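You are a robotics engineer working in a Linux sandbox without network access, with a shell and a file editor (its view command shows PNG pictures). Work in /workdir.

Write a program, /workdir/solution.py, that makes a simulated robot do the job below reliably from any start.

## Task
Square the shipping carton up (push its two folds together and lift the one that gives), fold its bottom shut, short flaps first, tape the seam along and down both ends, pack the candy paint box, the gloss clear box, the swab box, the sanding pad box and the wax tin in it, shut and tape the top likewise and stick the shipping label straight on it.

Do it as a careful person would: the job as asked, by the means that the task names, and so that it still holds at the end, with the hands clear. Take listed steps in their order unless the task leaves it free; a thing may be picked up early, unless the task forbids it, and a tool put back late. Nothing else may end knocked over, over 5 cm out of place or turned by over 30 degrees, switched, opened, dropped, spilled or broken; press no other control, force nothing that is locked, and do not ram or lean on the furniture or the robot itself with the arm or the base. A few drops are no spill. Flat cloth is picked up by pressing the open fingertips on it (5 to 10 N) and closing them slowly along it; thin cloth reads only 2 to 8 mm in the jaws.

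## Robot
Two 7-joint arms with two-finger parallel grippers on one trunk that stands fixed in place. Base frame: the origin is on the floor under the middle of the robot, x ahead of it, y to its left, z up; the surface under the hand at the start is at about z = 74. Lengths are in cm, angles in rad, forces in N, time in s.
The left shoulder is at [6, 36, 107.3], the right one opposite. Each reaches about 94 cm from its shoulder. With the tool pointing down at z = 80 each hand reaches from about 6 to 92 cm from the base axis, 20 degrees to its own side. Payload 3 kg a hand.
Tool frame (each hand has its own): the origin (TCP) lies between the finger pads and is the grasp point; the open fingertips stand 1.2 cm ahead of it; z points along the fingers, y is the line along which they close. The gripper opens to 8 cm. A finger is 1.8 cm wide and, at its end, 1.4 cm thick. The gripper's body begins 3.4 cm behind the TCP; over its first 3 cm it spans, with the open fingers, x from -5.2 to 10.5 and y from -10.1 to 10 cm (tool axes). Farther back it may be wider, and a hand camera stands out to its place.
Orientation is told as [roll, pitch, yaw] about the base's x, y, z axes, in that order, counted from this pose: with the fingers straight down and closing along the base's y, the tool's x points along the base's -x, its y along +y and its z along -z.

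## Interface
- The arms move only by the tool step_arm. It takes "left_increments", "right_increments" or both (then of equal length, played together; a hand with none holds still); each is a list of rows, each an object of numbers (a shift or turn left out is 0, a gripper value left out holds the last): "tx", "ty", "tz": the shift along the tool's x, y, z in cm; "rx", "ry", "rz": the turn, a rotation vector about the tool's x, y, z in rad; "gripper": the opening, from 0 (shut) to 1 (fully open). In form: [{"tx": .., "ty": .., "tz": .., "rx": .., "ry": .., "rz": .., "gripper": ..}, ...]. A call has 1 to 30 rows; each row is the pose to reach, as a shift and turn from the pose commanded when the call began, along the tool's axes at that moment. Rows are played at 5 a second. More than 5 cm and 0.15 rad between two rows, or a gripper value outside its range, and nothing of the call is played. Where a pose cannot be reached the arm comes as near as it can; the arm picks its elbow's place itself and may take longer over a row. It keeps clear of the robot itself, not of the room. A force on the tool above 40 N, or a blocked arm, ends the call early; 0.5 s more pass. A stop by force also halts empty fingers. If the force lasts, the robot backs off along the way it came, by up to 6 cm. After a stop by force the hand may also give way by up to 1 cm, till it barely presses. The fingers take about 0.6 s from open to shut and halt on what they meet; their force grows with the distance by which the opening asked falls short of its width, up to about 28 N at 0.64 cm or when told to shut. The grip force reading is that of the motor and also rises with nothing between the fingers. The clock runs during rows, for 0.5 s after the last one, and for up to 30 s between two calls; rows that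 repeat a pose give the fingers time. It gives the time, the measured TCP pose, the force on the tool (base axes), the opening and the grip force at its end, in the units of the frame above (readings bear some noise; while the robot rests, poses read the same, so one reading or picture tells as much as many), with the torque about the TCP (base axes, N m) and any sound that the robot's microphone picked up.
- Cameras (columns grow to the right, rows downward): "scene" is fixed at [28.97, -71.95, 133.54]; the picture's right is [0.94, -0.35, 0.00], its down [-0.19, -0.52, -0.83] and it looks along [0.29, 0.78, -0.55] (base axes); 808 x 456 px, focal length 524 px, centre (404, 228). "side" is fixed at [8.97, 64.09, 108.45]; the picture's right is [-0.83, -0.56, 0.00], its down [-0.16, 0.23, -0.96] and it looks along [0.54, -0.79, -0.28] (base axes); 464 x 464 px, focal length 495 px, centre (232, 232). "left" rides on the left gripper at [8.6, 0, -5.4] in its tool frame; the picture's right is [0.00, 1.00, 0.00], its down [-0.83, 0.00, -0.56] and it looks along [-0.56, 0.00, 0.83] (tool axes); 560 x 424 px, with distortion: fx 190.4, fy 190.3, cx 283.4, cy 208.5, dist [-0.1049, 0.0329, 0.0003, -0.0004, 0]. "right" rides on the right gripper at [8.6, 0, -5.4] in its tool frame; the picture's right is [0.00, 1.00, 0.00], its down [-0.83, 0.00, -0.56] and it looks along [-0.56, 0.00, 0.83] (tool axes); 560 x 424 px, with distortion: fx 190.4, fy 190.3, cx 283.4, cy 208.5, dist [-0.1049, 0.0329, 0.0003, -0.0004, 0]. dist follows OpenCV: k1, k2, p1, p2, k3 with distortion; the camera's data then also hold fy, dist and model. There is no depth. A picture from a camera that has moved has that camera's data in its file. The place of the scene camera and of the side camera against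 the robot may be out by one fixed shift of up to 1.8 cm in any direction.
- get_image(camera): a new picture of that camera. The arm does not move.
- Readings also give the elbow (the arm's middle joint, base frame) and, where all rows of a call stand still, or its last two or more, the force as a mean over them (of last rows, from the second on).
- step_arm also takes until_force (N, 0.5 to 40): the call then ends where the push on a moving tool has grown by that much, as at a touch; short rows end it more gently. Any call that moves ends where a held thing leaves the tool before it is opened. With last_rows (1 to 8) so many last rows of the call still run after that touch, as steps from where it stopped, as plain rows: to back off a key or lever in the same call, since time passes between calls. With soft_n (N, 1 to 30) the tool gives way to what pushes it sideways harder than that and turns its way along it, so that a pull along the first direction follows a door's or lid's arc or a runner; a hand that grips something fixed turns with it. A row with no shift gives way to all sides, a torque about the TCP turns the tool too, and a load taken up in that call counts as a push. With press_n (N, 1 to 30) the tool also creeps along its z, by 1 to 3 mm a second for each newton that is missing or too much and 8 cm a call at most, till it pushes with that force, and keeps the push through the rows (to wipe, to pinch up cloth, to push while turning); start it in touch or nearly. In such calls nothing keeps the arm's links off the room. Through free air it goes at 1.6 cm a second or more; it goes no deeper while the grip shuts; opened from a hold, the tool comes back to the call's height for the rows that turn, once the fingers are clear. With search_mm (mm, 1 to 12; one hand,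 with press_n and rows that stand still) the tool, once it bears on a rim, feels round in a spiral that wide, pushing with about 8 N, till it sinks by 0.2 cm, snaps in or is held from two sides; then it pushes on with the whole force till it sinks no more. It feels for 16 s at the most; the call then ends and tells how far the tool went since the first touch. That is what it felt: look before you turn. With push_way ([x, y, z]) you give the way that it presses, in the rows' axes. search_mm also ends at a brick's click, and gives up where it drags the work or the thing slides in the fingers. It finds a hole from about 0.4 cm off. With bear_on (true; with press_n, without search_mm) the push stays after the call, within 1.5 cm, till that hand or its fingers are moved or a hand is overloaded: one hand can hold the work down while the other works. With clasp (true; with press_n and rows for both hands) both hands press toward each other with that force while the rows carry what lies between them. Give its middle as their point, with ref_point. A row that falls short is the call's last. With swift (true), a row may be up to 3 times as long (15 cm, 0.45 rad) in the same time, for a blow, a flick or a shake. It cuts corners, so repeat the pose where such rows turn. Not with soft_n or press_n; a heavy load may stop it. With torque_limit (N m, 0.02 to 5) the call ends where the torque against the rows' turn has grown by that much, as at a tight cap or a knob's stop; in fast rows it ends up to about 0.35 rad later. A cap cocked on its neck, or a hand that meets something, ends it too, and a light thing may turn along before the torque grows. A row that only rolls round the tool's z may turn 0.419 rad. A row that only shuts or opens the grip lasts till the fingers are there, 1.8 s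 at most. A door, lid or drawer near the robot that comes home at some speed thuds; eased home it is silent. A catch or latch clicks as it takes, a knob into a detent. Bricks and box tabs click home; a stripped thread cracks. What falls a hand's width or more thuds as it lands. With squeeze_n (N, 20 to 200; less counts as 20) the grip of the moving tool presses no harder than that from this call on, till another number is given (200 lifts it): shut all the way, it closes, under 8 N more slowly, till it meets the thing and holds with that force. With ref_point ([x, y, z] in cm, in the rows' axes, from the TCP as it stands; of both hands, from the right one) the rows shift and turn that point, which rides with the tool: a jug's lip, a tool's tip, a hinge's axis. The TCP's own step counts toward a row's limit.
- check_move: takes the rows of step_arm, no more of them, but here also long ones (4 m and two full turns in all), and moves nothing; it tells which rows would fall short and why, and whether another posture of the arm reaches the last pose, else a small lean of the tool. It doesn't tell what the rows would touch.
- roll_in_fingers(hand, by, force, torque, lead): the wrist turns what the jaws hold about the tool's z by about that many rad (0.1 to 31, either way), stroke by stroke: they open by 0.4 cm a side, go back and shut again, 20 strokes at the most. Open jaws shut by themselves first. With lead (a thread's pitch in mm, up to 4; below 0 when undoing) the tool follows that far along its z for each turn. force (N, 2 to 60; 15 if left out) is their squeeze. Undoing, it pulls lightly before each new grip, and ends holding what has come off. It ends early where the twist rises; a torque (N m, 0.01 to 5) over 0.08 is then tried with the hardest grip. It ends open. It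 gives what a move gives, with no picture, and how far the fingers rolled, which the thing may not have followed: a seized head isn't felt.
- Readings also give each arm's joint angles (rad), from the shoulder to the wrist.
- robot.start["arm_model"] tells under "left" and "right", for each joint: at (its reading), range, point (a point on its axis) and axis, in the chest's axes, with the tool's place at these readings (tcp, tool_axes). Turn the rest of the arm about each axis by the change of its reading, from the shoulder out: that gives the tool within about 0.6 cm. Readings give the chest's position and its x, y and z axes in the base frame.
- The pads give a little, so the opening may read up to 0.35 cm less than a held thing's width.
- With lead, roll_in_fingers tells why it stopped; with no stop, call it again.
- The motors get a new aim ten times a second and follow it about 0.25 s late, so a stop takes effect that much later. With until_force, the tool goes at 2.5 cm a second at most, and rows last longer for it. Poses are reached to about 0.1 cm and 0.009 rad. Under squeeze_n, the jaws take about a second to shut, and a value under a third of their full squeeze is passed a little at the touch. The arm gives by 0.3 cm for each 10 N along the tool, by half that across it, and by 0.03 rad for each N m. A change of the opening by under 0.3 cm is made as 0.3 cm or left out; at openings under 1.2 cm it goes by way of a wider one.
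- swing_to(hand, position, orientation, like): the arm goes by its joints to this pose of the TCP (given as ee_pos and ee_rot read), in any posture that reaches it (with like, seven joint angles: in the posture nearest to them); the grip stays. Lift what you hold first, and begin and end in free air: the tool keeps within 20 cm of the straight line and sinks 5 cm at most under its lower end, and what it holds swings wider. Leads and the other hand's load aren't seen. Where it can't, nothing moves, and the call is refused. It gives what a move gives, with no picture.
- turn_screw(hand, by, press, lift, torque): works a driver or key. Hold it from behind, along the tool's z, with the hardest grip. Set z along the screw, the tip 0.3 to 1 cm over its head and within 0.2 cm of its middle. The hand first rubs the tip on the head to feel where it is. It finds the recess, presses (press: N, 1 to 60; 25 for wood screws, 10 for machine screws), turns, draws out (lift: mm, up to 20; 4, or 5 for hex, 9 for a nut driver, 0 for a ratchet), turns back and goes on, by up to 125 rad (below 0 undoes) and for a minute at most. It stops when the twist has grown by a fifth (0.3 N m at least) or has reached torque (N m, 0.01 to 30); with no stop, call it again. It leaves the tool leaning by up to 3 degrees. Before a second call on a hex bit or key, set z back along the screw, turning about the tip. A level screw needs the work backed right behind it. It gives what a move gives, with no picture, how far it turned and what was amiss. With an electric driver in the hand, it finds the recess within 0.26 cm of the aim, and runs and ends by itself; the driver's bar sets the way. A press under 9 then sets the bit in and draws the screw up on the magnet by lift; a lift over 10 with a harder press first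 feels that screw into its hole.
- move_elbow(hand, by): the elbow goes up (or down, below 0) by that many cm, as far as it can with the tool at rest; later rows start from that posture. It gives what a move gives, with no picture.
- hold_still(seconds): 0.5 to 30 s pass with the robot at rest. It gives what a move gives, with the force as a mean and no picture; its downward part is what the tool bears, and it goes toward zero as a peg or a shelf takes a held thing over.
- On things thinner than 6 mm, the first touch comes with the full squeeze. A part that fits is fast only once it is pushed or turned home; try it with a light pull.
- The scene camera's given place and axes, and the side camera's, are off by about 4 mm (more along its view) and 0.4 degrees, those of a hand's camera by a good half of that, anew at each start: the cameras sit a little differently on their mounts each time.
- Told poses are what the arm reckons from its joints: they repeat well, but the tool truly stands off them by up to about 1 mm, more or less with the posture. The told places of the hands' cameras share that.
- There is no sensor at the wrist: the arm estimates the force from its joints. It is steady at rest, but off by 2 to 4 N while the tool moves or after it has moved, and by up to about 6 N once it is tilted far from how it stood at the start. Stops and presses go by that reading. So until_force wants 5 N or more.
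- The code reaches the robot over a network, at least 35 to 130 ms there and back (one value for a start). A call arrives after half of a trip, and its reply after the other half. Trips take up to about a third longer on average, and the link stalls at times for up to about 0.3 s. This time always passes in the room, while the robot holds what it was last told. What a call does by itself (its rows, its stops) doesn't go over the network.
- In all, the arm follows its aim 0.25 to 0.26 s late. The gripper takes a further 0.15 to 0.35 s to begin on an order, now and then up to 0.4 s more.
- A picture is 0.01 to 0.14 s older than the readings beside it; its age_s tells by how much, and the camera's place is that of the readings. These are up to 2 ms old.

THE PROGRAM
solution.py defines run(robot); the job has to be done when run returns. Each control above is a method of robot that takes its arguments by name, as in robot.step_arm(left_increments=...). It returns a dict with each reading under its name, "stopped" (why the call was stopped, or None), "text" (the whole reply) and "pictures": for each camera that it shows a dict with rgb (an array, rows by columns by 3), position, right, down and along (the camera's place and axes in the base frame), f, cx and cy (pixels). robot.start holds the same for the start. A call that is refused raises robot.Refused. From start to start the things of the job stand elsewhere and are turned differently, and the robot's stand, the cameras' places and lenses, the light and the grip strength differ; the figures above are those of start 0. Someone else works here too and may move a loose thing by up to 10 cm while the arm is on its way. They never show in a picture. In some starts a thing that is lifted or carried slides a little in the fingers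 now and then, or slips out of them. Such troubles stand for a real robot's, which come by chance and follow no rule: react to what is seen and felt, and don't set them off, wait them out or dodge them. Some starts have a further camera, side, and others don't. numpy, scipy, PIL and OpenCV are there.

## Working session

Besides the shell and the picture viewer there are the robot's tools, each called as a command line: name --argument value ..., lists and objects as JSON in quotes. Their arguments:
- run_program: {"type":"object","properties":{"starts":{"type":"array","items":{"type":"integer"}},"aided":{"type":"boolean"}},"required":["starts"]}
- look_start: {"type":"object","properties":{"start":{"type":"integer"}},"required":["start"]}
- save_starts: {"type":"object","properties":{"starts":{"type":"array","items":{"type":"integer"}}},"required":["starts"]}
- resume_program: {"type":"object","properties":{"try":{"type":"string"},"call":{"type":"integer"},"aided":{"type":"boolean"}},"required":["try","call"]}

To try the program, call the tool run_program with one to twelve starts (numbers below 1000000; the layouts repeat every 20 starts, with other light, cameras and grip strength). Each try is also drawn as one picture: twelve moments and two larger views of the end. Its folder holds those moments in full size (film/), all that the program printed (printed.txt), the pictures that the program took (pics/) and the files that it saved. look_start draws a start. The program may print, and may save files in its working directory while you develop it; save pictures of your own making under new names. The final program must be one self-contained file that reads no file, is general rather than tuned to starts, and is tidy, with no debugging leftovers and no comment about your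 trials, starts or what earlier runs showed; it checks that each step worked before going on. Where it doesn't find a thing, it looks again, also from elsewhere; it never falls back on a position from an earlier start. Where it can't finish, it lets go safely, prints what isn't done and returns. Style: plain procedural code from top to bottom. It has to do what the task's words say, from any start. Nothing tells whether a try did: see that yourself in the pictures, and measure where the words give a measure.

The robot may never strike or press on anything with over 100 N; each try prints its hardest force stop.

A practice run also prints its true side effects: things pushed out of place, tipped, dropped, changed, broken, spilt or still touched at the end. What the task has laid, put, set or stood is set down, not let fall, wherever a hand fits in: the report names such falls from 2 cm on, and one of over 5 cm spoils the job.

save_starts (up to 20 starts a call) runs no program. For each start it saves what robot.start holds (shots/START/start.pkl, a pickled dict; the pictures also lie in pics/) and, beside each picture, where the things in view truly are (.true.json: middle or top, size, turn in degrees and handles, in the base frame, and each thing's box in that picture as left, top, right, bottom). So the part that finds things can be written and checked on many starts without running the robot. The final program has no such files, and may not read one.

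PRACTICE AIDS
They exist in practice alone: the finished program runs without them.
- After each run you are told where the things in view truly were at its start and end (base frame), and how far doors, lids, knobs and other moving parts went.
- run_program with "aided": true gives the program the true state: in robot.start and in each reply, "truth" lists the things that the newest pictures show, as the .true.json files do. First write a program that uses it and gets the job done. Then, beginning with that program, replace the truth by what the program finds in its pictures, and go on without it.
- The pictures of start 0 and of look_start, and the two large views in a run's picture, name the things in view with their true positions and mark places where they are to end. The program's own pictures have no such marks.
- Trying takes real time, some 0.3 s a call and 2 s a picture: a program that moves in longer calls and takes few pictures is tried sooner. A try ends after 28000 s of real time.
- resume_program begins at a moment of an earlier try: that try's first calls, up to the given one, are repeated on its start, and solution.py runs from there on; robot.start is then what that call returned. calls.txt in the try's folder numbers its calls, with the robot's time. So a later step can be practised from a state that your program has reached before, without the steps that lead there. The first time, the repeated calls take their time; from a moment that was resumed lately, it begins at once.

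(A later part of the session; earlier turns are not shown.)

```bash
cd /workdir && cat fin/d_square.py fin/e_flaps.py
```

```text
# ---------------------------------------------------------------- squaring the carton up

def pinch(way):
    """How hard the hands push towards each other."""
    return (force('left') - force('right')) @ way / 2


def slide_flat(place):
    """Press the fingertips of both hands on the flat carton and slide it to where its folds can be reached."""
    def hands(share, above=0.0):
        now = place + (FLAT_SPOT - place) * share
        frame = rot(Z, now[2])
        return {hand: tip_at(at_height(now, height[hand] + above) + frame @ [-2.0, along, 0], frame @ axes(-Z, Y))
                for hand, along in (('left', 14.0), ('right', -10.0))}

    height = {hand: TABLE + 1.3 for hand in HANDS}
    follow([hands(0, 12)], grip=4.4)
    follow([hands(0, 1)], step=2.5, until_force=15)
    idle = {hand: force(hand)[2] for hand in HANDS}
    for _ in range(8):
        follow([hands(0)], step=0.4)
        light = [hand for hand in HANDS if force(hand)[2] - idle[hand] < 5]
        if not light:
            break
        height.update({hand: height[hand] - 0.13 for hand in light})
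    follow([hands(share) for share in np.linspace(0, 1, 6)[1:]], step=0.7, turn=0.04)
    shift_both(Z * 12, Z * 12)


def tube(corner, angle, lean):
    """The lying carton, opened by angle and leaning on its lower right corner: its left fold, the way up its
    short walls and the way out of the right one."""
    up = Z * sin(angle - lean) - Y * cos(angle - lean)
    return corner + LONG * (Y * cos(lean) + Z * sin(lean)), up, np.cross(X, up)


def corner_of(place, angle):
    return at_height(place, TABLE + CARD) + Y * (SHORT * cos(angle) - LONG) / 2


def leaning(tilt):
    """Fingers that close along x and point down, the wrist leaning to the left by tilt."""
    return rot(X, -tilt) @ axes(-Z, Y)


def prise_open(place):
    """Push the folds together, lift the right one, and crease the walls so far that they stay half open."""
    first = corner_of(place, 0)
    last = first - Y * 10

    def hands(angle, squeeze, corner):
        tilt = np.interp(angle, [38, 100], [0, 42])
        rise = max(2.2 * sin(tilt), 11.4 * sin(tilt) - 4.6 * cos(tilt) + 0.8)    # keeps the camera off the table
        fold, up, out = tube(corner, angle, np.degrees(np.arcsin(rise / LONG)))
        heel = max(0.0, 1 - angle / 25)                                          # keeps the hand off the tape roll
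        left = fold + Y * (CARD * sin(angle) * (1 - tilt / 42) - squeeze) - Z * 0.15
        right = corner + up * SHORT + out * CARD + Y * squeeze - Z * (0.4 - 0.3 * heel)
        return {'left': tip_at(left, leaning(tilt), -1), 'right': tip_at(right, rot(Y, -5.5 * heel) @ leaning(0), 1)}

    follow([raised(hands(2, -1.0, first), 12)], grip=4.4)
    follow([hands(2, -1.0, first)], step=1.5, until_force=15)
    idle, squeeze = pinch(Y), -0.2
    while True:
        follow([hands(2, squeeze, first)], step=0.3)
        push = pinch(Y) - idle
        if push > 26:
            break
        squeeze += min(0.3, (29 - push) * 0.02)
        if squeeze > 1.8:
            raise Trouble('the folds were not between the hands')
    LOG('pinch', push, squeeze, FF())
    for angles in np.linspace(2, 10, 9), np.linspace(10, 60, 22), np.linspace(60, 100, 13):
        follow([hands(angle, np.interp(angle, [6, 20, 40], [squeeze, 0.3, 0.1]),
                      first + (last - first) * np.interp(angle, [22, 60], [0, 1])) for angle in angles[1:]])
    wait(3)
    follow([hands(angle, 0.1, last) for angle in np.linspace(100, 50, 15)[1:]])
    shift('left', Y + Z * 0.3, step=1)
    shift('left', Z * 5, step=2)
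    return last


def overfold(corner, start, from_above):
    """Take the half open carton by its short walls and hold it far past square, so that it springs back to square."""
    def hands(angle, squeeze=0.1, slid=0.0):
        share = np.clip((angle - 50) / 40, 0, 1)
        fold, up, out = tube(corner + Y * slid, angle, max(0.0, angle - 90))
        left = fold + up * (6.4 + share) - out * (CARD - squeeze)
        right = corner + up * SHORT + out * CARD + Y * (squeeze + slid) - Z * (0.4 + share)
        return {'left': tip_at(left, leaning(10 + 42 * share), -1),
                'right': tip_at(right, leaning(-np.interp(angle, [90, 135], [0, 42])), 1)}

    if from_above:
        follow([raised(hands(start, -2), 14), hands(start, -2)], grip=4.4, step=2)
    else:
        follow([{'left': shifted(hands(start)['left'], Y + Z), 'right': hands(start)['right']}], step=2)
    follow([hands(start)], step=0.5)
    follow([hands(angle) for angle in np.arange(start, 90, 2.5)])
    follow([hands(angle, 0.2, np.interp(angle, [105, 134], [0, 4])) for angle in np.linspace(90, 134, 23)])
    wait(4.5)
    follow([hands(angle, 0.2, 4) for angle in np.linspace(134, 98, 16)[1:]])
    shift_both(Y * 1.5 + Z * 0.3, -Y * 8, step=0.5)
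    shift_both(Z * 16, Z * 12)


def square_up():
    """Work on the lying carton, a look before each move, until its walls stand square."""
    shapes = {0: FLAT_SHAPE} | {angle: lying_shape(angle) for angle in (30, 40, 50, 60, 70, 80, 90)}
    for _ in range(6):
        place, angle, _ = find_carton(shapes, FLAT_SPOT)
        if angle == 90:
            return
        if angle:
            overfold(corner_of(place, angle), angle, from_above=True)
        elif near(place, FLAT_SPOT, 1.2, 2.5):
            overfold(prise_open(place), 50, from_above=False)
        else:
            slide_flat(place)
    raise Trouble('the carton would not stay square')


# ---------------------------------------------------------------- carrying the carton between both hands

ROLLED = rot(Y, 90)


def clasp_poses(middle, frame, half):
    """Both hands' fingertips half from middle along the frame's y, cameras towards its z."""
    frame = frame @ rot(Y, -10)
    return {hand: tip_at(middle + frame @ [0, side * half, FINGER], frame @ axes([0, -side * cos(15), -sin(15)], Z), 1)
            for hand, side in zip(HANDS, (1, -1))}


def reach_for_clasp(middle, frame):
    """Bring both hands beside the carton, above where they will clasp it."""
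    along, above = frame[:, 1], at_height(middle, 104)
    for hand, pose in clasp_poses(above, np.column_stack([np.cross(along, Z), along, Z]), 21).items():
        travel(hand, pose, 'clasp', rise=3)
    follow([clasp_poses(above - Z * 7, frame, 17)], grip=3.6)


def clasp(middle, frame):
    """Close both hands on the carton's short walls. Gives their half distance."""
    follow([clasp_poses(middle, frame, 14.5)], grip=3.6)
    follow([clasp_poses(middle, frame, 13.0)], step=1.0)
    idle = pinch(frame[:, 1])
    for half in np.arange(12.15, 11.3, -0.1):
        follow([clasp_poses(middle, frame, half)], step=0.5)
        if pinch(frame[:, 1]) - idle > 8:
            LOG('clasp', half, pinch(frame[:, 1]) - idle)
            return half
    raise Trouble('the carton was not between the hands')


def carry(start, goal, height):
    """Clasp the carton at start, roll it at a height and set it down at goal (both poses of the clasp)."""
    half = clasp(*start)
    aloft = [(at_height(middle, height), frame) for middle, frame in (start, goal)]
    try:
        follow([clasp_poses(*aloft[0], half)], step=2)
        follow([clasp_poses(*between(*aloft, share), half) for share in np.linspace(0, 1, 17)[1:]])
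        follow([clasp_poses(at_height(goal[0], min(height, goal[0][2] + 1)), goal[1], half)], step=2)
        follow([clasp_poses(*goal, half)], step=0.4)
        LOG('down', FF())
    except Trouble:
        shift_both(-Z * 12, -Z * 12, step=1, until_force=8, may_stop=True)
        raise
    finally:
        shift_both(goal[1][:, 1] * 2.5, -goal[1][:, 1] * 2.5, step=1, may_stop=True)


def holding_carton(place, top):
    """The clasp's pose on the carton when it stands at a place, on its open flaps or on its bottom."""
    frame = rot(Z, place[2])
    if top == TOP_INVERTED:
        return at_height(place, 88.5), frame @ ROLLED
    return at_height(place, TABLE) + frame @ [-5.05, 0, 8.3], frame


def carry_to_station(start, top, height):
    """Carry the carton to the station. The clasp sets it there more exactly than the cameras see it,
    so what they see next tells by how much they are off."""
    goal = holding_carton(STATION, top)
    carry(start, goal, height)
    follow([clasp_poses(at_height(STATION, 96), goal[1], 18), clasp_poses(at_height(STATION, 104), rot(Z, STATION[2]), 21)])
    shapes = {long: standing_shape(top, short, long) for short, long in ((0, 0), (90, 70))}
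    place = find_carton(shapes | {'lying': lying_shape(90)}, STATION)[0]
    if near(place, STATION, 1.2, 2.5):
        state.bias = state.bias + 0.8 * (STATION - place)
    LOG('bias', state.bias)


def stand_up():
    """Roll the lying carton on to its top flaps at the station."""
    shapes = {'lying': lying_shape(90), 'standing': standing_shape(TOP_INVERTED, 0, 0)}
    place, posture, _ = find_carton(shapes, FLAT_SPOT)
    if posture == 'lying':
        frame = rot(Z, place[2])
        grasp = at_height(place, TABLE + CARD + SHORT / 2) - frame[:, 0] * 0.85
        reach_for_clasp(grasp, frame)
        carry_to_station((grasp, frame), TOP_INVERTED, 96)
    if find_carton(shapes, STATION)[1] != 'standing':
        raise Trouble('the carton is still lying')


def carton_posture():
    """Where the taped carton is, and whether it is inverted, lying or upright."""
    shapes = {'standing': standing_shape(TOP_UPRIGHT, 0, 0), 'lying': lying_shape(90, WALL / 2 + CARD)}
    place, posture, views = find_carton(shapes, STATION)
    if posture == 'standing':
        posture = 'inverted' if np.median(tape_along(views, place, TOP_INVERTED)) > TAPE_SHOWS else 'upright'
    return place, posture


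def turn_over():
    """Roll the carton twice, from its open flaps on to its side and on to its bottom."""
    place, posture = carton_posture()
    if posture == 'inverted':
        start, place = holding_carton(place, TOP_INVERTED), np.array([44.85, -11.0, 0.0])
        reach_for_clasp(*start)
        carry(start, (at_height(place, TABLE + CARD + SHORT / 2) - X * 0.85, np.eye(3)), 95)
    if posture != 'upright':
        frame = rot(Z, place[2])
        grasp = at_height(place, TABLE + CARD + SHORT / 2) + frame @ [3.05, 0, 5.05]
        if posture == 'lying':
            reach_for_clasp(grasp, frame)
        follow([clasp_poses(grasp + Z * 3, turn, 14.5) for turn in (frame, frame @ ROLLED)])
        carry_to_station((grasp, frame @ ROLLED), TOP_UPRIGHT, 96)
    if carton_posture()[1] != 'upright':
        raise Trouble('the carton does not stand on its bottom')


def find_standing(top):
    """Find the standing carton, and bring it back to the station if it has strayed.
    Gives its place, which of its upper flaps are folded, and the views."""
    shapes = {'none': standing_shape(top, 0, 0), 'short': standing_shape(top, 90, 0), 'all': standing_shape(top, 90, 70)}
    for _ in range(3):
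        place, folded, views = find_carton(shapes, STATION)
        if near(place, STATION, 3, 6):
            return place, folded, views
        start = holding_carton(place, top)
        reach_for_clasp(*start)
        carry_to_station(start, top, start[0][2] + 0.3)
    raise Trouble('the carton would not stay at the station')


# ---------------------------------------------------------------- folding the flaps

def folding(hinge, inward, camera, angle, clear=0.0):
    """The pose of a wide open hand whose one finger pushes a flap, folded inward by angle."""
    along, back = inward * sin(angle) + Z * cos(angle), Z * sin(angle) - inward * cos(angle)
    fingers, sideways = inward * sin(20) - Z * cos(20), inward * cos(20) + Z * sin(20)
    tip = hinge + along * 4.2 + back * (CARD / 2 + 0.7 * abs(sideways @ back) + clear)
    return tip - sideways * 4.7 - fingers * TIP, axes(fingers, camera)


def fold_short_flaps(place, top):
    """Fold both short flaps far into the carton and hold them there, so that they stay level."""
    across, along, _ = rot(Z, place[2]).T

    def hands(angle, clear=0.0):
        return {hand: folding(at_height(place, top - 0.55) + along * side * HINGE_LONG, -along * side, -across, angle, clear)
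                for hand, side in zip(HANDS, (1, -1))}

    follow([raised(hands(0, 2), 12)], grip=8)
    check_carton(HANDS, standing_shape(top, 0, 0), place)
    follow([hands(0, 2)], step=2, until_force=10)
    follow([hands(angle) for angle in np.linspace(0, 149, 26)])
    LOG('short', FF())
    wait(8)
    follow([hands(angle) for angle in np.linspace(149, 55, 10)[1:]])
    follow([raised(hands(55), 14)])


def fold_long_flaps(place, top):
    """Fold both long flaps down and hold them there, so that they stay half shut."""
    across, along, _ = rot(Z, place[2]).T

    def hands(angle, clear=0.0, aside=0.0):
        return {hand: folding(at_height(place, top - 0.2) - across * side * HINGE_SHORT + along * side * aside,
                              across * side, along * side, angle, clear) for hand, side in zip(HANDS, (1, -1))}

    for hand, posture in zip(HANDS, ('at front flap', 'at back flap')):
        travel(hand, raised(hands(0, 2, 20), 12)[hand], posture)
    follow([raised(hands(0, 2, 18), 2)], grip=8)
    follow([hands(0, 2)], step=2.5)
    shut = follow([hands(angle) for angle in np.linspace(0, 90, 19)], until_force=22, may_stop=True)
    LOG('long', FF())
    if shut:
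        wait(8)
        follow([hands(angle) for angle in np.linspace(90, 25, 8)[1:]])
    else:
        follow([hands(25, 1)], step=1)
    follow([raised(hands(25, 0, 18), 2), raised(hands(25, 0, 22), 12)])
    if not shut:
        raise Trouble('the long flaps are blocked')


def fold_flaps(top):
    place, folded, _ = find_standing(top)
    if folded != 'all':
        fold_short_flaps(place, top)
        place, folded, _ = find_standing(top)
    if folded == 'short':
        fold_long_flaps(place, top)
        place, folded, _ = find_standing(top)
    if folded != 'all':
        raise Trouble('the flaps did not stay folded')
```

```bash
cd /workdir && cat fin/f_tape.py fin/g_pack.py fin/h_label.py fin/i_run.py
```

```text
# ---------------------------------------------------------------- the tape gun

GUN_HOLD = axes([sin(31), 0, -cos(31)], X)    # the right hand's axes in the gun's frame


def holding_gun(origin, frame):
    """The right hand's pose that puts the gun at this pose."""
    return origin + frame @ GUN_GRIP, frame @ GUN_HOLD


def at_gun(place, above=0.0):
    return holding_gun(at_height(place, GUN_HEIGHT + above), rot(Z, place[2]))


def rolling(point, along, lean):
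    """The right hand's pose with the gun's roller at a point and its handle trailing by lean."""
    forward, to_roll = along * sin(lean) - Z * cos(lean), -along * cos(lean) - Z * sin(lean)
    frame = np.column_stack([forward, to_roll, np.cross(forward, to_roll)])
    return holding_gun(point - frame @ GUN_ROLLER, frame)


def holds_gun():
    return abs(opening('right') - GUN_WIDTH) < 0.4


def hub_in_fingers():
    """How far the hub of the held gun is seen from where it belongs, along the tool's z and x."""
    view, (tcp, tool) = look('right', 8), measured('right')
    pads = np.column_stack([Z, X, Y])
    view.position, view.frame = (view.position - tcp) @ tool @ pads, (tool @ pads).T @ view.frame
    seen, quality = match([view], 'red', [(face - GUN_GRIP) @ GUN_HOLD @ pads for face in GUN_HUB], (0, 0, 0), 4, 0, 0.5)
    LOG('hub', seen[:2], quality, opening('right'), SLIP())
    return seen if quality > 0.4 else np.full(3, np.inf)


def gun_sits_well():
    return holds_gun() and near(hub_in_fingers(), state.hub, 0.7, 1)


def find_gun():
    shape = [face + Z * GUN_HEIGHT for face in GUN_HANDLE + GUN_HUB]
    place = find('the tape gun', lambda target, higher: [look_from('right', at_gun(target, 16 + higher), 'at gun', 8)],
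                 'red', {'gun': shape}, GUN_AREA, 14, 60, 0.4)[0]
    return close_in('the tape gun', 'right', lambda place: at_gun(place, 8), 'red', shape, place, 30, 4.4)


def lift_gun(place):
    """Pick the gun up by the front of its handle. True if it sits well in the fingers."""
    if not move('right', at_gun(place), step=1.5, until_force=10, may_stop=True):
        return False
    set_grip('right', 0)
    state.hub = hub_in_fingers()
    return near(state.hub, np.zeros(3), 1.5, 1) and shift('right', Z * 12, step=1, may_stop=True) and gun_sits_well()


def lay_gun(place):
    """Set the gun down at a place, if it is still in the fingers, and take the hand off it."""
    if holds_gun():
        move('right', at_gun(place, -0.3), step=0.8, until_force=12, may_stop=True)
    set_grip('right', 4.4)
    shift('right', Z * 12, step=2)


def take_gun():
    """Gives the place where the gun lay."""
    rest = place = find_gun()
    for _ in range(4):
        if lift_gun(place):
            return rest
        lay_gun(place)
        place = find_gun()
    raise Trouble('the tape gun could not be held')


def put_gun_back(rest):
    for tries_left in 2, 1, 0:
        travel('right', at_gun(rest, 14), 'at gun', rise=8)
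        lay_gun(rest)
        if near(find_gun(), rest, 2.5, 15) or not tries_left:
            break
        take_gun()
    shift('right', Z * 6)
    park('right', 8)


# ---------------------------------------------------------------- taping

def run_tape(place, top):
    """Hold the flaps shut and run the tape up the right wall, along the seam and down the left wall."""
    middle, (across, along, _) = at_height(place, top), rot(Z, place[2]).T
    posture = 'taping high' if top == TOP_INVERTED else 'taping low'

    def gun(way, height, lean):
        return rolling(middle + along * way + Z * height, along, lean)

    def hop(*spots):
        for spot in spots:
            move_exactly('right', gun(*spot), step=1, turn=0.1)

    def pressing(towards, newtons):
        """What press_n has to ask for, the gun being clear, so that the roller presses with so many newtons."""
        return {'towards': towards, 'press': max(1.0, newtons - force('right') @ towards)}

    def roll_on(start, end, towards, press, settle=0):
        state.aim['right'] = gun(*start)
        count = int(max(np.hypot(*np.subtract(end, start)[:2]) / 0.7, abs(end[2] - start[2]) / 3.5)) + 1
        spots = [start] * settle + list(np.linspace(start, end, count + 1)[1:])
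        follow([{'right': gun(*spot)} for spot in spots], press_n=float(press),
               push_way=(gun(*np.mean([start, end], axis=0))[1].T @ towards).tolist())
        LOG_ROLL(end, middle, place[2], press)

    travel('right', gun(-18, TOP_INVERTED - top - 3, 42), posture, rise=7)
    holding = axes(-Z * cos(23) - along * sin(23), along)
    travel('left', tip_at(middle + along * 9.5 + Z * 14, holding), 'on flaps')
    check_carton(['left'], standing_shape(top, 90, 48), place)
    if not gun_sits_well():
        raise Trouble('the tape gun slid in the fingers')
    move('left', tip_at(middle + along * 9.5 + Z * 7, holding), grip=5.6)
    move('left', tip_at(middle + along * 9.5 - Z * 0.3, holding), step=1)

    move('right', gun(-15.5, -3.6, 45))
    hop((-14.3, -3.6, 45))
    roll_on((-14.3, -3.6, 45), (-14.3, -0.5, 45), **pressing(along, 6), settle=12)
    hop((-14.6, 0, 45), (-13.4, 1.8, 30), (-11.4, 1.9, 17))
    down = pressing(-Z, 9)
    roll_on((-11.4, 1.9, 17), (-3, 1.9, 8), **down, settle=8)
    shift('left', Z * 1.5, step=0.5)
    shift('left', along * 3 + Z * 8)
    move('left', (np.array([62.0, 42.0, 112.0]), holding))
    spots = np.linspace((-3, 1.9, 8), (11.3, 1.9, -45), 5)
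    for start, end in zip(spots, spots[1:]):
        roll_on(start, end, **down)
    hop((11.5, 2.6, -45), (14.1, 1.6, -60), (14.4, -0.9, -72))

    holding, corner = axes(-Z - across / 2, across), middle + along * 9 + across * 6
    travel('left', tip_at(corner + across * 10 + along * 6 + Z * 8, holding), 'over gun')
    move('left', tip_at(corner + Z * 2, holding), grip=0)
    move('left', tip_at(corner - Z * 0.5, holding), step=0.5)
    roll_on((14.4, -0.9, -72), (14.4, -4.6, -72), **pressing(-along, 7), settle=10)
    hop((14.8, -4.6, -72), (14.6, -4.6, -36))
    roll_on((14.6, -4.6, -36), (14.6, -4.65, -36), **pressing(-along, 5), settle=10)    # the blade cuts the tape
    hop((15.2, -4.6, -40))
    shift('left', Z * 3)
    shift('left', across * 10 + along * 6 + Z * 6)
    park('left')
    follow([{'right': gun(*spot)} for spot in np.linspace((16, 6, -40), (-19, 6, 0), 6)], step=3)


def tape_seam(top):
    place = find_standing(top)[0]
    park('left')
    rest = take_gun()
    try:
        run_tape(place, top)
    except Trouble:
        back_off('left')
        park('left')
        shift('right', Z * 12, step=1, may_stop=True)
        raise
    finally:
        put_gun_back(rest)
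    place, _, views = find_standing(top)
    if min(tape_along(views, place, top)) < TAPE_SHOWS:
        raise Trouble('the tape does not cover the seam and both ends')


# ---------------------------------------------------------------- packing

def is_packed(good, carton):
    """Look into the carton from above it for one of the goods."""
    way, over, base = good.stowed[:3]
    length, width, _ = good.size
    aim = at_height(carton, 0) + rot(Z, carton[2]) @ [over, way, 0] + Z * carton[2]
    place, quality = match([look('left')], good.colour, good_shape(good, FLOOR + max(base, 0)), aim, 4, 30 * (length > width))
    LOG_FIT(good.name, 'packed', {'packed': (place, quality)})
    return quality > 0.25


def pack(good):
    """Take one of the goods from above and set it down at its place in the carton."""
    length, width, height = good.size
    way, over, base, hand_over, tilt = good.stowed
    side = 1 if over >= 0 else -1
    off_centre, depth = hand_over - over, min(1.2, height - 1.7)
    shape, turns = good_shape(good, BOARD), length > width

    def taking(place, above=0.0):
        forward = rot(Z, place[2]) @ X
        return at_height(place, BOARD + height - depth + above) + forward * off_centre, axes(-Z, -side * forward)

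    def setting(share, above):
        across, along, _ = rot(Z, carton[2]).T
        lean = rot(across, tilt * share)
        foot = (at_height(carton, FLOOR + base + above + width / 2 * abs(sin(tilt * share)))
                + along * way * share + across * (over + (side * 2.65 - hand_over) * (1 - share)))
        return foot + lean @ (across * off_centre + Z * (height - depth)), lean @ axes(-Z, -side * across)

    def views_of(target, higher):
        return [look_from('left', view_pose(target, -X, 10, 100 + higher))]

    def check_hold():
        LOG('hold', opening('left'))
        if not width - 0.55 < opening('left') < width + 0.15:
            raise Trouble(f'the {good.name} is not in the fingers')

    carton = find_standing(TOP_UPRIGHT)[0]
    place = find('the ' + good.name, views_of, good.colour, {'good': shape}, GOODS_AREA, 24, 90 * turns, 0.4)[0]
    lowest = -90 if side > 0 else -30                # the wrist's range
    place[2] = (place[2] - lowest) % 180 + lowest if turns else carton[2] - 90
    travel('left', taking(place, 20), 'down', roll=place[2] + 90 * (side - 1))
    place = close_in('the ' + good.name, 'left', lambda place: taking(place, 6), good.colour, shape, place, 45 * turns,
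                     width + 2.4)
    move('left', taking(place), step=1.5, until_force=10)
    if not near(match([look('left')], good.colour, shape, place, 3, 20 * turns, 0.5)[0], place, 0.8, 6):
        raise Trouble(f'the {good.name} has been moved')
    above_board, above_carton = ((at_height(position, 99), turn) for position, turn in (taking(place), setting(0, 0)))
    try:
        set_grip('left', 0)
        check_hold()
        shift('left', Z * 3, step=1.5)
        move('left', above_board)
        check_hold()
        move('left', above_carton)
        check_hold()
        move('left', setting(0, 7.5 - base / 2), step=2, until_force=10)
    except Trouble:
        if opening('left') > width - 0.55 and state.aim['left'][0][2] > taking(place, 1)[0][2]:
            follow([{'left': shifted(state.aim['left'], Z * (99 - state.aim['left'][0][2]))}, {'left': above_board}])
            move('left', taking(place), step=1.5, until_force=8, may_stop=True)
        set_grip('left', width + 2.4)
        raise
    follow([{'left': setting(1, above)} for above in (4.2 - base / 2, 0.5, 0.05)], step=0.8, until_force=8, may_stop=True)
    LOG('set', FF())
    set_grip('left', width + 0.5)
    shift('left', -state.aim['left'][1][:, 2] * 2.5, step=1)
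    move('left', setting(0, 7.5 - base / 2), step=2)
    move('left', above_carton)
    if not is_packed(good, carton):
        raise Trouble(f'the {good.name} is not in the carton')


# ---------------------------------------------------------------- the label

def pinching(forward, pitch):
    """Fingers that point forward and down by pitch, one above the other."""
    return axes(forward * cos(pitch) - Z * sin(pitch), np.cross(forward, Z))


def at_label(place, ahead, above):
    """The right hand's pose at the free end of the label on its feeder."""
    forward = rot(Z, place[2]) @ X
    return at_height(place, LABEL_HEIGHT + above) + forward * (ahead - LABEL / 2), pinching(forward, 36)


def take_label():
    """Pinch the label's free end and peel it off the feeder."""
    shape = label_shape(LABEL_HEIGHT)
    place = find('the label', lambda target, higher: [look_from('right', view_pose(target, -X, 8, 100 + higher))],
                 'white', {'label': shape}, LABEL_AREA, 13, 45, 0.4)[0]
    travel('right', at_label(place, -8, 10), 'at label', rise=5)
    place = close_in('the label', 'right', lambda place: at_label(place, -5, 6), 'white', shape, place, 30, 4.4)
    move('right', at_label(place, -3, 0.6), step=2)
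    move('right', at_label(place, 0.9, 0.6), step=0.8, until_force=10)
    move('right', at_label(place, 1, 1.1), grip=1.6, step=0.2)
    set_grip('right', 0)
    follow([{'right': at_label(place, ahead, above)} for ahead, above in ((-3, 5.1), (-5, 15.1))], step=0.6)
    if match([look('right')], 'white', shape, place, 2, 15)[1] > 0.4:
        set_grip('right', 4.4)
        raise Trouble('the label stayed on the feeder')


def stick_label():
    """Lay the label down beside the seam, free end first, and press it on."""
    place = find_standing(TOP_UPRIGHT)[0]
    across, along, _ = rot(Z, place[2]).T
    end = at_height(place, TOP_UPRIGHT) + along * 3.3 - across * 4.3

    def laying(slope, above=0.0):
        return end + (LABEL - 1) * (Z * sin(slope) - along * cos(slope)) + Z * above, pinching(along, 40)

    take_label()
    travel('right', laying(50, 5), 'labelling')
    LOG_LABEL('over', place, look('left'))
    follow([{'right': laying(50, 0.8)}] + [{'right': laying(slope)} for slope in np.linspace(46, 12.5, 8)], step=0.5)
    LOG_LABEL('laid', place)
    pressing = axes(-Z * cos(23) - along * sin(23), along)
    travel('left', tip_at(end + along * 2 + Z * 10, pressing), 'on flaps')
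    move('left', tip_at(end - along * 2 + Z * 1.5, pressing), grip=2.8)
    move('left', tip_at(end - along * 2 + Z * 0.1, pressing), step=0.4)
    set_grip('right', 0.8)
    shift('right', -along * 3 + Z * 0.6, step=0.3)
    shift('right', -along * 12 + Z * 10)
    LOG_LABEL('free', place)
    for way in 1.2, 4.2, 7.2, 10.2:
        shift('left', Z * 1.5)
        move('left', tip_at(end - along * way + Z * 1.2, pressing))
        move('left', tip_at(end - along * way + Z * 0.05, pressing), step=0.4)
        LOG('dab', FF())
    shift('left', Z * 3)
    shift('left', Z * 12 + along * 20)
    place, _, views = find_standing(TOP_UPRIGHT)
    label, quality = match(views, 'white', label_shape(TOP_UPRIGHT), place + Z * 90, 10, 30)
    LOG('label', label - place, quality)
    LOG_LABEL('end', place)
    if quality < 0.3 or abs(label[2] - place[2] - 90) > 8:
        raise Trouble('the label is not straight on the carton')


# ---------------------------------------------------------------- the job

STEPS = [('square the carton up', square_up),
         ('stand it on its top flaps', stand_up),
         ('fold the bottom shut', fold_flaps, TOP_INVERTED),
         ('tape the bottom', tape_seam, TOP_INVERTED),
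         ('turn the carton over', turn_over),
         *[('pack the ' + good.name, pack, good) for good in GOODS],
         ('fold the top shut', fold_flaps, TOP_UPRIGHT),
         ('tape the top', tape_seam, TOP_UPRIGHT),
         ('stick the label on', stick_label)]


def attempt(name, step, *arguments):
    """Run a step, and after trouble clear the hands and run it again. True if it worked."""
    for _ in range(4):
        try:
            LOG_STEP(name)
            step(*arguments)
            return True
        except (Trouble, state.robot.Refused) as trouble:
            print(f'Trouble while trying to {name}: {trouble}')
            LOG_TROUBLE(trouble)
            for hand in HANDS:
                back_off(hand)
    return False


def run(robot):
    state.robot, state.last, state.arms = robot, robot.start, robot.start['arm_model']
    state.aim = {hand: measured(hand) for hand in HANDS}
    state.grey = {hand: grey_of(robot.start['pictures'][hand]) for hand in HANDS}
    state.bias = np.zeros(3)
    for done, step in enumerate(STEPS):
        if not attempt(*step):
            print('Not done: ' + '; '.join(name for name, *_ in STEPS[done:]) + '.')
            return
    print('The carton is packed, taped and labelled.')
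```

```bash
cd /workdir && cat fin/dev.py parts/am.py | cut -c1-220; cat fin/t2.py; cat tmp/sub.py; cat sum.py; cat logs.sh lg.sh calls.sh; ls runs | tail -8
```

```text
import builtins, pickle, traceback
def LOG(*a):
    with open('log.txt','a') as f: builtins.print(*[np.round(np.array(x,float),2).tolist() if isinstance(x,(np.ndarray,float,np.floating)) else x for x in a],file=f)
state.truth,state.heard,state.count,state.known,state.tag=[], '', 0, {}, ''
def NOTE(truth):
    if truth is None: return
    state.truth=truth
def TR(): return {t['name']:t for t in state.truth}
def LOG_HEARD(reply):
    NOTE(reply.get('truth'))
    state.heard += ' '.join(line[7:] for line in reply['text'].split('\n') if line.startswith('heard'))
def look(hand, width=None):
    r=state.robot.get_image(camera=hand); NOTE(r.get('truth')); picture=r['pictures'][hand]; state.count+=1
    pickle.dump(dict(pic=picture,truth=r.get('truth'),tool=measured(hand),hand=hand,grey=state.grey[hand],width=width or opening(hand)),open(f'v{state.count:03d}_{state.tag}_{hand}.pkl','wb'))
    return view_from(picture, state.grey[hand], width or opening(hand))
def SHOT(cam='scene'):
    r=state.robot.get_image(camera=cam); NOTE(r.get('truth')); return r['pictures'][cam]
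def QQ(h): return np.round(state.last[h+'_joint angles'],2).tolist()
def FF(): return f"L{state.last['left_wrist_force']} R{state.last['right_wrist_force']}".replace(' ','').replace('R',' R')
def THETA(): return [t['now'] if 'back' not in n else round(180-t['now'],1) for n,t in TR().items() if n.endswith('wall')][:1]
def FLAPS():
    return ' '.join(f"{n[16:].replace(' flap','').replace('bottom','B').replace('top','T').replace('front','f').replace('back','b').replace('left','l').replace('right','r').replace(' ','')}={t['now']:.0f}" for n,t in sor
def TRUE_PLACE(name):
    T=TR()
    if 'carton' in name:
        W={n.split()[2]:np.array(t['centre']) for n,t in T.items() if n.endswith('wall')}; c=T.get('shipping carton')
        if 'left' in W and 'right' in W and THETA()[0]>80:
            d=W['left']-W['right']; d*=np.sign(d[1]); return np.r_[((W['left']+W['right'])/2)[:2],np.degrees(np.arctan2(-d[0],d[1]))]
        if c and c['foot_top_z'][1]<75: return np.r_[(np.array(c['centre'])+rot(Z,c['yaw'])@X*8.5)[:2],c['yaw']+90]
        if c and 'back' in W: return np.r_[((W['back']+c['centre'])/2)[:2],(c['yaw']+180)%180-90]
        return None
    for n,t in T.items():
        if n.endswith(name.replace('the ','')):
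            return np.r_[(t['handles'][0] if 'gun' in n else t['centre'])[:2],t['yaw']+(90 if 'label' in n else 0)]
def ERR(name,place):
    t=TRUE_PLACE(name)
    if t is None: return ''
    e=place-t; e[2]=0 if 'tin' in name else (e[2]+90)%180-90
    return f'err {np.round(e,1).tolist()}'.replace(', ',',')
def LOG_FIT(name,best,fits):
    LOG(f' v{state.count}',name[-12:],best,str(np.round(fits[best][0],1).tolist()).replace(' ',''),'q',' '.join(f'{q:.2f}'[1:] for _,q in fits.values()),ERR(name,fits[best][0]),*([THETA(),FLAPS()] if 'carton' in name and
def LOG_HOVER(tag,hands,faces,place,colour='card'):
    V=[look(h) for h in hands]; a,qa=match(V,colour,faces,place,1,2); b,qb=match(V,colour,faces,place,12,20)
    LOG(f' v{state.count} hover',tag,np.round(a-place,1),round(float(qa),2),np.round(b-place,1),round(float(qb),2))
def LOG_AT(good,shape,place,turns):
    a,qa=match([look('left')],good.colour,shape,place,3,20*turns,.5); LOG(f' v{state.count} at',np.round(a-place,1),round(float(qa),2),ERR(good.name,place))
def LOG_STEP(name):
    state.tag=name.replace('the ','').replace(' ','')[:9]; LOG('##',name,state.last['time_s'],'call',getattr(state,'calls',''),state.heard); state.heard=''
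def LOG_TROUBLE(e):
    LOG('EXC',' < '.join(f'{f.name}:{f.line[:50]}' for f in traceback.extract_tb(e.__traceback__)[::-1][:4]),repr(e))
    LOG('   ',state.last['time_s'],*[f"{h} {state.last[h+'_ee_pos']} {QQ(h)} w{opening(h)}" for h in HANDS],FF(),state.heard)
def WHERE(middle,yaw):
    p,R=measured('right'); return rot(Z,yaw).T@(p+R@GUN_HOLD.T@(GUN_ROLLER-GUN_GRIP)-middle)
def SLIP():
    g=TR().get('red tape gun')
    if not g: return ''
    p,R=measured('right'); return np.round(GUN_HOLD@R.T@(np.array(g['centre'])-p)+GUN_GRIP-[9.38,1.69,0],1)
def LOG_ROLL(end,middle,yaw,press):
    LOG(' roll',np.round(WHERE(middle,yaw),1),round(press,1),np.round(rot(Z,yaw).T@force('right'),0),state.heard.replace('rip, ','').replace('rip',''),SLIP(),MARGIN('right')); state.heard=''
def MARGIN(h):
    lo,hi=np.transpose(state.arms[h]['range']); q=np.array(state.last[h+'_joint angles']); m=np.minimum(q-lo,hi-q); return f'q{m.argmin()+1}:{m.min():.2f}'
def LOG_LABEL(tag,place,*a):
    SHOT(); t=TR().get('shipping label')
    LOG(' label',tag,t and f"{np.round(rot(Z,place[2]).T@(np.array(t['centre'])-at_height(place,TOP_UPRIGHT)),1).tolist()} yaw {t['yaw']-place[2]:.1f} tilt {t['tilt']} z {t['foot_top_z']}",FF())
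def INIT(robot):
    state.robot,state.last=robot,robot.start
    state.arms=robot.start.get('arm_model',ARM0); state.aim={h:measured(h) for h in HANDS}
    state.bias=np.zeros(3)
    state.grey={h:grey_of(robot.get_image(camera=h)['pictures'][h]) for h in HANDS}
def STEPS_FROM(robot,first,last=99):
    INIT(robot)
    for step in STEPS[first:last]:
        if not attempt(*step): break
main=JOB=run
def run(robot):
    try: main(robot)
    except Exception as e: LOG_TROUBLE(e); LOG(traceback.format_exc()[-600:])
    LOG('## end',state.last['time_s'])
def LOG_MATCH(colour,d,q):
    import sys
    if sys._getframe(2).f_code.co_name in ('pack','take_label'): LOG(' match',colour,np.round(d,1),round(float(q),2))
ARM0={'left': {'at': [0.0946, 0.06178, 0.02758, 2.21116, -0.00244, 0.869, 0.12462], 'range': [[-2.86234, 2.86234], [-1.72788, 1.72788], [-2.86234, 2.86234], [0.10472, 3.03687], [-2.86234, 2.86234], [-0.57596, 3.12414], [
def main(robot): STEPS_FROM(robot,4)
def sub(f,a,b):
    f='/workdir/fin/'+f; s=open(f).read(); assert s.count(a)==1,(f,s.count(a),a); open(f,'w').write(s.replace(a,b))
def cut(f,a,z,b):
    f='/workdir/fin/'+f; s=open(f).read(); i=s.index(a); j=s.index(z,i) if z else len(s); open(f,'w').write(s[:i]+b+s[j:])
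#!/usr/bin/env python3
# short digest of the last N runs
import sys,glob,re,os
n=int(sys.argv[1]) if len(sys.argv)>1 else 1
runs=sorted(glob.glob('/workdir/runs/*'),key=lambda d:(int(d.split('/')[-1].split('_')[0]),d))[-n:]
num=lambda s:[float(x) for x in re.findall(r'-?\d+\.?\d*(?:e-?\d+)?',s)]
for d in runs:
    print('==',d.split('/')[-1]); step=''; shown=''
    if not os.path.exists(d+'/log.txt'): print(open(d+'/printed.txt').read()[-900:]); continue
    def P(s):
        global shown
        print((f'[{step}] ' if shown!=step else '  ')+s.strip().replace(', ',',')[:int(os.environ.get('W',170))]); shown=step
    L=open(d+'/log.txt').read().split('\n')
    for k,l in enumerate(L):
        if l.startswith('## '):
            heard=l.split('call')[-1].strip() if 'call' in l else ''
            if re.sub('snap|rip|[, ]','',heard): P('heard '+heard)
            step=re.sub(r'the ','',l[3:].split(' call')[0])
            if l.startswith('## end'): print('  '+l)
        elif l.startswith('EXC'): P('EXC '+' < '.join(x.split(':')[0].strip() for x in l[4:].split(' < '))+' '+l[l.find('Trouble(',l.rfind(' < ')):][-110:] if 'Trouble' in l else l[-200:])
        elif l.startswith('!! refused'):
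            if ' 1 [' not in l: P(l)
        elif l.startswith('!!'): P(l)
        elif re.match(r' v\d+ .* q ',l):
            q=sorted(num(l.split(' q ')[1].split('err')[0].split('[')[0].replace('.','0.').replace('00.','0.')),reverse=True)
            e=num(l.split('err')[1].split(']')[0]) if 'err' in l else [0,0,0]
            lim=.33 if 'carton' in l else .45
            if q[0]<lim or max(abs(e[0]),abs(e[1]))>.65 or abs(e[2])>2.2: P(l)
        elif l.startswith('hub'):
            v=num(l)
            if len(v)<7 or max(map(abs,v[-3:]))>.45 or v[2]<.6: P(l)
        elif l.startswith(' roll'):
            v=num(l.split(' q')[0].split(']')[-2]); m=float(l.split(':')[-1])
            if (len(v)==3 and max(map(abs,v))>.5) or m<.1: P(l)
        elif l.startswith(' hover') or l.startswith(' match'):
            v=num(l)
            if 'white' in l:
                if v[-1]>.25: P(l)
            elif max(abs(v[0]),abs(v[1]))>(1 if 'hover' in l else .4) or v[-1]<.33: P(l)
        elif l.startswith('tape shows'):
            v=num(l); m=min([max(a,b) for a,b in zip(v[:7],v[9:16])]+[v[7],v[17]])
            if 'tape' in step and m<.2: P(l)
        elif l.startswith(' label end'): P(l.split(' L[')[0])
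        elif l.startswith('Traceback') or 'Error' in l: P(l)
    pr=[x for x in open(d+'/printed.txt').read().split('\n') if x.strip()]
    print('  >',pr[-1][:100] if pr else '')
#!/bin/bash
cd /workdir; for d in $(ls -d runs/* | sort -V | tail -${1:-1}); do echo "== $d"; sed 's/, /,/g' $d/log.txt | grep -Ev "${X:-^$}" | cut -c1-${W:-200}; grep -v '^$' $d/printed.txt | tail -${P:-2} | cut -c1-200; done
#!/bin/bash
# lg.sh run from-regex to-regex
sed 's/, /,/g' /workdir/runs/$1/log.txt | sed -n "/$2/,/$3/p" | grep -Ev "${X:-^$}" | cut -c1-${W:-170} | head -${N:-40}
#!/bin/bash
awk -v a=$2 -v b=$3 '$2>=a && $2<=b {k=($4=="step_arm"?"S":$4=="swing_to"?"W":$4=="get_image"?"I":"H"); if(n++%8==0) printf "\n#%s@%s:",$1,$2; printf " %s%.1f",k,$2-p} {p=$2} END{print ""}' /workdir/runs/$1/calls.txt
059_start3
060_start3
061_start3
062_start3
063_start0
063_start1
063_start2
063_start4
```

```bash
cd /workdir && W=200 ./lg.sh 063_start1 '## tape the bottom' '## end' | head -70; echo; N=50 W=200 ./lg.sh 063_start4 '## tape the bottom' '## end' | head -40
```

```text
## tape the bottom 275.0 call  
 v22 the carton all [51.1,-9.9,9.6] q .32 .35 .47 err [-0.2,-0.1,-0.0] [89.4] bB=49 fB=48 lB=88 rB=89 rT=-0
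 v23 the tape gun gun [41.6,-45.9,-1.0] q .74 err [0.5,-0.0,0.0]
 v24 the tape gun near [41.6,-45.9,-0.9] q .89 err [0.5,-0.0,0.1]
hub [0.0,-0.03] 1.0 2.18 [-0.5,0.0,-0.0]
hub [0.0,-0.03] 0.99 2.18 [-0.5,0.1,-0.0]
!! refused right 1 [-2.14,0.65,1.49,2.64,-1.93,-0.08,-1.14]
 hover [-0.16,-0.03,-0.83] 0.65
hub [-0.16,0.22] 0.84 2.18 [-0.5,0.1,-0.0]
 roll [-0.1,-13.1,-0.7] 5.9 [1.0,-4.0,-8.0]  [-0.6,0.1,-0.0] q2:0.38
 roll [-0.0,-2.8,0.7] 3.6 [1.0,-3.0,4.0]  [-0.6,0.0,0.0] q4:0.39
 roll [-0.0,0.7,0.7] 3.6 [2.0,-3.0,4.0]  [-0.6,0.0,-0.0] q4:0.46
 roll [-0.1,4.1,0.7] 3.6 [3.0,-3.0,2.0]  [-0.6,0.0,-0.1] q7:0.56
 roll [-0.0,7.7,0.7] 3.6 [1.0,-3.0,0.0]  [-0.5,-0.0,-0.0] q7:0.66
 roll [-0.0,11.2,0.7] 3.6 [1.0,-3.0,-1.0]  [-0.6,0.1,0.0] q3:0.78
 roll [-0.2,13.1,-4.7] 4.2 [2.0,4.0,-1.0]  [-0.6,0.0,-0.0] q3:0.58
 roll [0.1,13.7,-4.8] 1.4 [2.0,2.0,-5.0] snap [-0.6,0.0,-0.0] q7:0.66
 v29 the tape gun gun [41.7,-45.9,-0.7] q .74 err [0.5,-0.0,0.3]
 v30 the tape gun near [41.7,-45.9,-0.7] q .90 err [0.5,-0.0,0.3]
 v32 the carton all [51.1,-10.0,9.8] q .34 .39 .49 err [-0.2,-0.1,-0.4] [89.4] bB=90 fB=90 lB=90 rB=90 rT=-0
tape shows [0.09,0.14,0.17,0.19,0.19,0.19,0.19,0.44,0.12] [0.25,0.26,0.31,0.41,0.52,0.6,0.69,0.69,-0.01]
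EXC tape_seam:raise Trouble('the tape does not cover the seam an < attempt:step(*arguments) Trouble('the tape does not cover the seam and both ends')
    458.2 left [42.18,0.13,113.0] [0.41,-0.16,0.35,2.09,0.06,1.21,-0.12] w5.99 right [46.23,-22.48,112.99] [0.22,-0.42,0.1,2.35,0.04,1.21,-0.92] w4.4 L[1.5,-0.4,1.0] R[1.1,-1.7,0.0] 
## tape the bottom 466.8 call  
 v34 the carton all [51.1,-10.0,9.9] q .34 .39 .49 err [-0.2,-0.1,-0.3] [89.4] bB=90 fB=90 lB=90 rB=90 rT=-0
!! refused right 1 [-2.34,0.59,1.59,2.74,-1.8,-0.33,-1.61]
 v35 the tape gun gun [41.7,-45.9,-0.7] q .74 err [0.5,-0.0,0.3]
 v36 the tape gun near [41.7,-45.9,-0.5] q .88 err [0.5,-0.0,0.5]
hub [0.0,0.06] 1.0 2.18 [-0.4,-0.0,-0.0]
hub [0.03,0.0] 0.98 2.18 [-0.5,0.1,0.0]
!! refused right 1 [-2.13,0.63,1.48,2.63,-1.93,-0.1,-1.13]
!! refused right 0.9 [-2.12,0.61,1.48,2.64,-1.93,-0.08,-1.21]
 hover [-0.19,-0.09,-0.83] 0.55
hub [-0.09,0.31] 0.92 2.18 [-0.4,-0.0,-0.0]
 roll [-0.1,-13.3,-0.6] 8.0 [1.0,-6.0,-7.0]  [-0.5,0.1,0.0] q2:0.40
 roll [0.0,-2.7,0.9] 5.3 [1.0,-4.0,5.0]  [-0.4,0.0,-0.0] q4:0.39
 roll [0.0,0.7,0.8] 5.3 [1.0,-4.0,8.0]  [-0.4,0.1,-0.1] q4:0.46
 roll [-0.1,4.1,0.8] 5.3 [2.0,-2.0,2.0]  [-0.5,0.1,0.0] q7:0.55
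 roll [-0.1,7.7,0.8] 5.3 [2.0,-3.0,2.0]  [-0.4,0.0,-0.0] q7:0.66
 roll [-0.1,11.1,0.8] 5.3 [2.0,-5.0,-0.0]  [-0.4,0.0,-0.1] q3:0.78

## tape the bottom 278.8 call  
 v22 the carton all [51.5,-10.4,9.8] q .30 .33 .46 err [-0.1,-0.1,-0.4] [89.3] bB=49 fB=47 lB=89 rB=88 rT=-0
 v23 the tape gun gun [39.9,-47.4,6.0] q .74 err [0.1,0.1,-0.0]
 v24 the tape gun near [39.8,-47.6,6.1] q .89 err [0.0,-0.1,0.1]
hub [0.09,0.12] 1.0 2.19 [0.1,0.1,-0.0]
hub [0.06,0.16] 0.99 2.19 [0.1,0.0,0.0]
 hover [0.09,-0.59,0.36] 0.65
hub [0.03,0.5] 0.94 2.19 [0.1,-0.0,-0.0]
 roll [-0.0,-13.9,-0.9] 5.9 [-1.0,-6.0,-4.0]  [0.0,0.0,-0.0] q2:0.39
 roll [-0.1,-2.7,1.3] 6.3 [-1.0,-2.0,6.0]  [0.1,0.0,-0.0] q4:0.39
 roll [-0.1,0.7,1.3] 6.3 [-1.0,-2.0,10.0]  [0.0,0.0,-0.1] q4:0.47
 roll [-0.0,4.1,1.3] 6.3 [-1.0,-1.0,3.0]  [0.0,0.0,-0.0] q7:0.56
 roll [-0.1,7.8,1.3] 6.3 [-0.0,-1.0,-2.0]  [0.0,-0.0,-0.0] q7:0.68
 roll [-0.1,11.3,1.2] 6.3 [-0.0,0.0,1.0]  [0.1,-0.0,-0.0] q3:0.77
 roll [-0.0,13.2,-4.7] 6.0 [0.0,6.0,-0.0] snap [0.1,0.1,0.0] q3:0.57
 roll [-0.0,13.5,-4.7] 4.5 [0.0,4.0,-2.0] snap [0.1,0.1,-0.0] q7:0.67
!! stopped in row 18 (right hand): the force on the tool changed by as much as was asked; the commanded pose now lies on the row's line,as far along as the tool got []
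 v29 the tape gun gun [40.2,-47.6,6.1] q .75 err [0.2,0.0,0.1]
 v30 the tape gun near [40.1,-47.7,6.1] q .90 err [0.1,-0.1,0.1]
 v32 the carton all [51.5,-10.5,10.2] q .34 .40 .47 err [-0.1,-0.1,-0.2] [89.3] bB=90 fB=90 lB=90 lT=0 rB=90
tape shows [0.1,0.13,0.16,0.17,0.17,-0.02,-0.02,0.47,0.1] [0.3,0.39,0.43,0.47,0.52,-0.01,0.01,-0.0,0.33]
EXC tape_seam:raise Trouble('the tape does not cover the seam an < attempt:step(*arguments) Trouble('the tape does not cover the seam and both ends')
    458.8 left [42.2,0.14,112.99] [0.41,-0.16,0.35,2.09,0.06,1.2,-0.12] w6.03 right [46.16,-22.5,113.0] [0.22,-0.42,0.09,2.35,0.04,1.21,-0.92] w4.39 L[-0.4,-0.8,1.3] R[0.7,0.1,-0.8] 
## tape the bottom 467.4 call  
 v34 the carton all [51.5,-10.5,10.2] q .34 .39 .47 err [-0.1,-0.1,-0.2] [89.3] bB=90 fB=90 lB=90 lT=0 rB=90
 v35 the tape gun gun [40.2,-47.6,6.1] q .75 err [0.2,-0.0,0.1]
 v36 the tape gun near [40.2,-47.6,6.1] q .88 err [0.2,-0.0,0.1]
hub [0.03,-0.09] 1.0 2.19 [-0.1,0.1,-0.0]
hub [0.06,-0.03] 0.98 2.19 [-0.1,0.1,0.0]
 hover [0.06,-0.53,0.0] 0.55
hub [-0.03,0.31] 0.91 2.19 [-0.1,-0.1,-0.1]
 roll [-0.0,-13.7,-0.8] 6.1 [-1.0,-5.0,-4.0]  [-0.2,0.1,-0.0] q2:0.39
 roll [-0.1,-2.7,1.1] 4.5 [1.0,-3.0,4.0]  [-0.2,0.1,-0.1] q4:0.39
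 roll [-0.0,0.6,1.1] 4.5 [-1.0,-2.0,7.0]  [-0.2,0.0,-0.1] q4:0.46
 roll [-0.1,4.1,1.1] 4.5 [-1.0,-1.0,2.0]  [-0.2,0.0,-0.0] q7:0.56
 roll [-0.1,7.7,1.0] 4.5 [-0.0,-0.0,-1.0]  [-0.1,0.0,-0.0] q7:0.67
 roll [-0.0,11.4,1.4] 4.5 [-1.0,-1.0,-3.0]  [-0.2,0.0,-0.0] q3:0.78
 roll [-0.2,12.8,-4.7] 7.3 [-0.0,6.0,-2.0] snap [-0.1,0.0,-0.0] q3:0.58
 roll [-0.1,13.3,-4.8] 5.7 [1.0,4.0,-3.0] snap [-0.1,0.0,-0.0] q7:0.67
!! stopped in row 18 (right hand): the force on the tool changed by as much as was asked; the commanded pose now lies on the row's line,as far along as the tool got []
```

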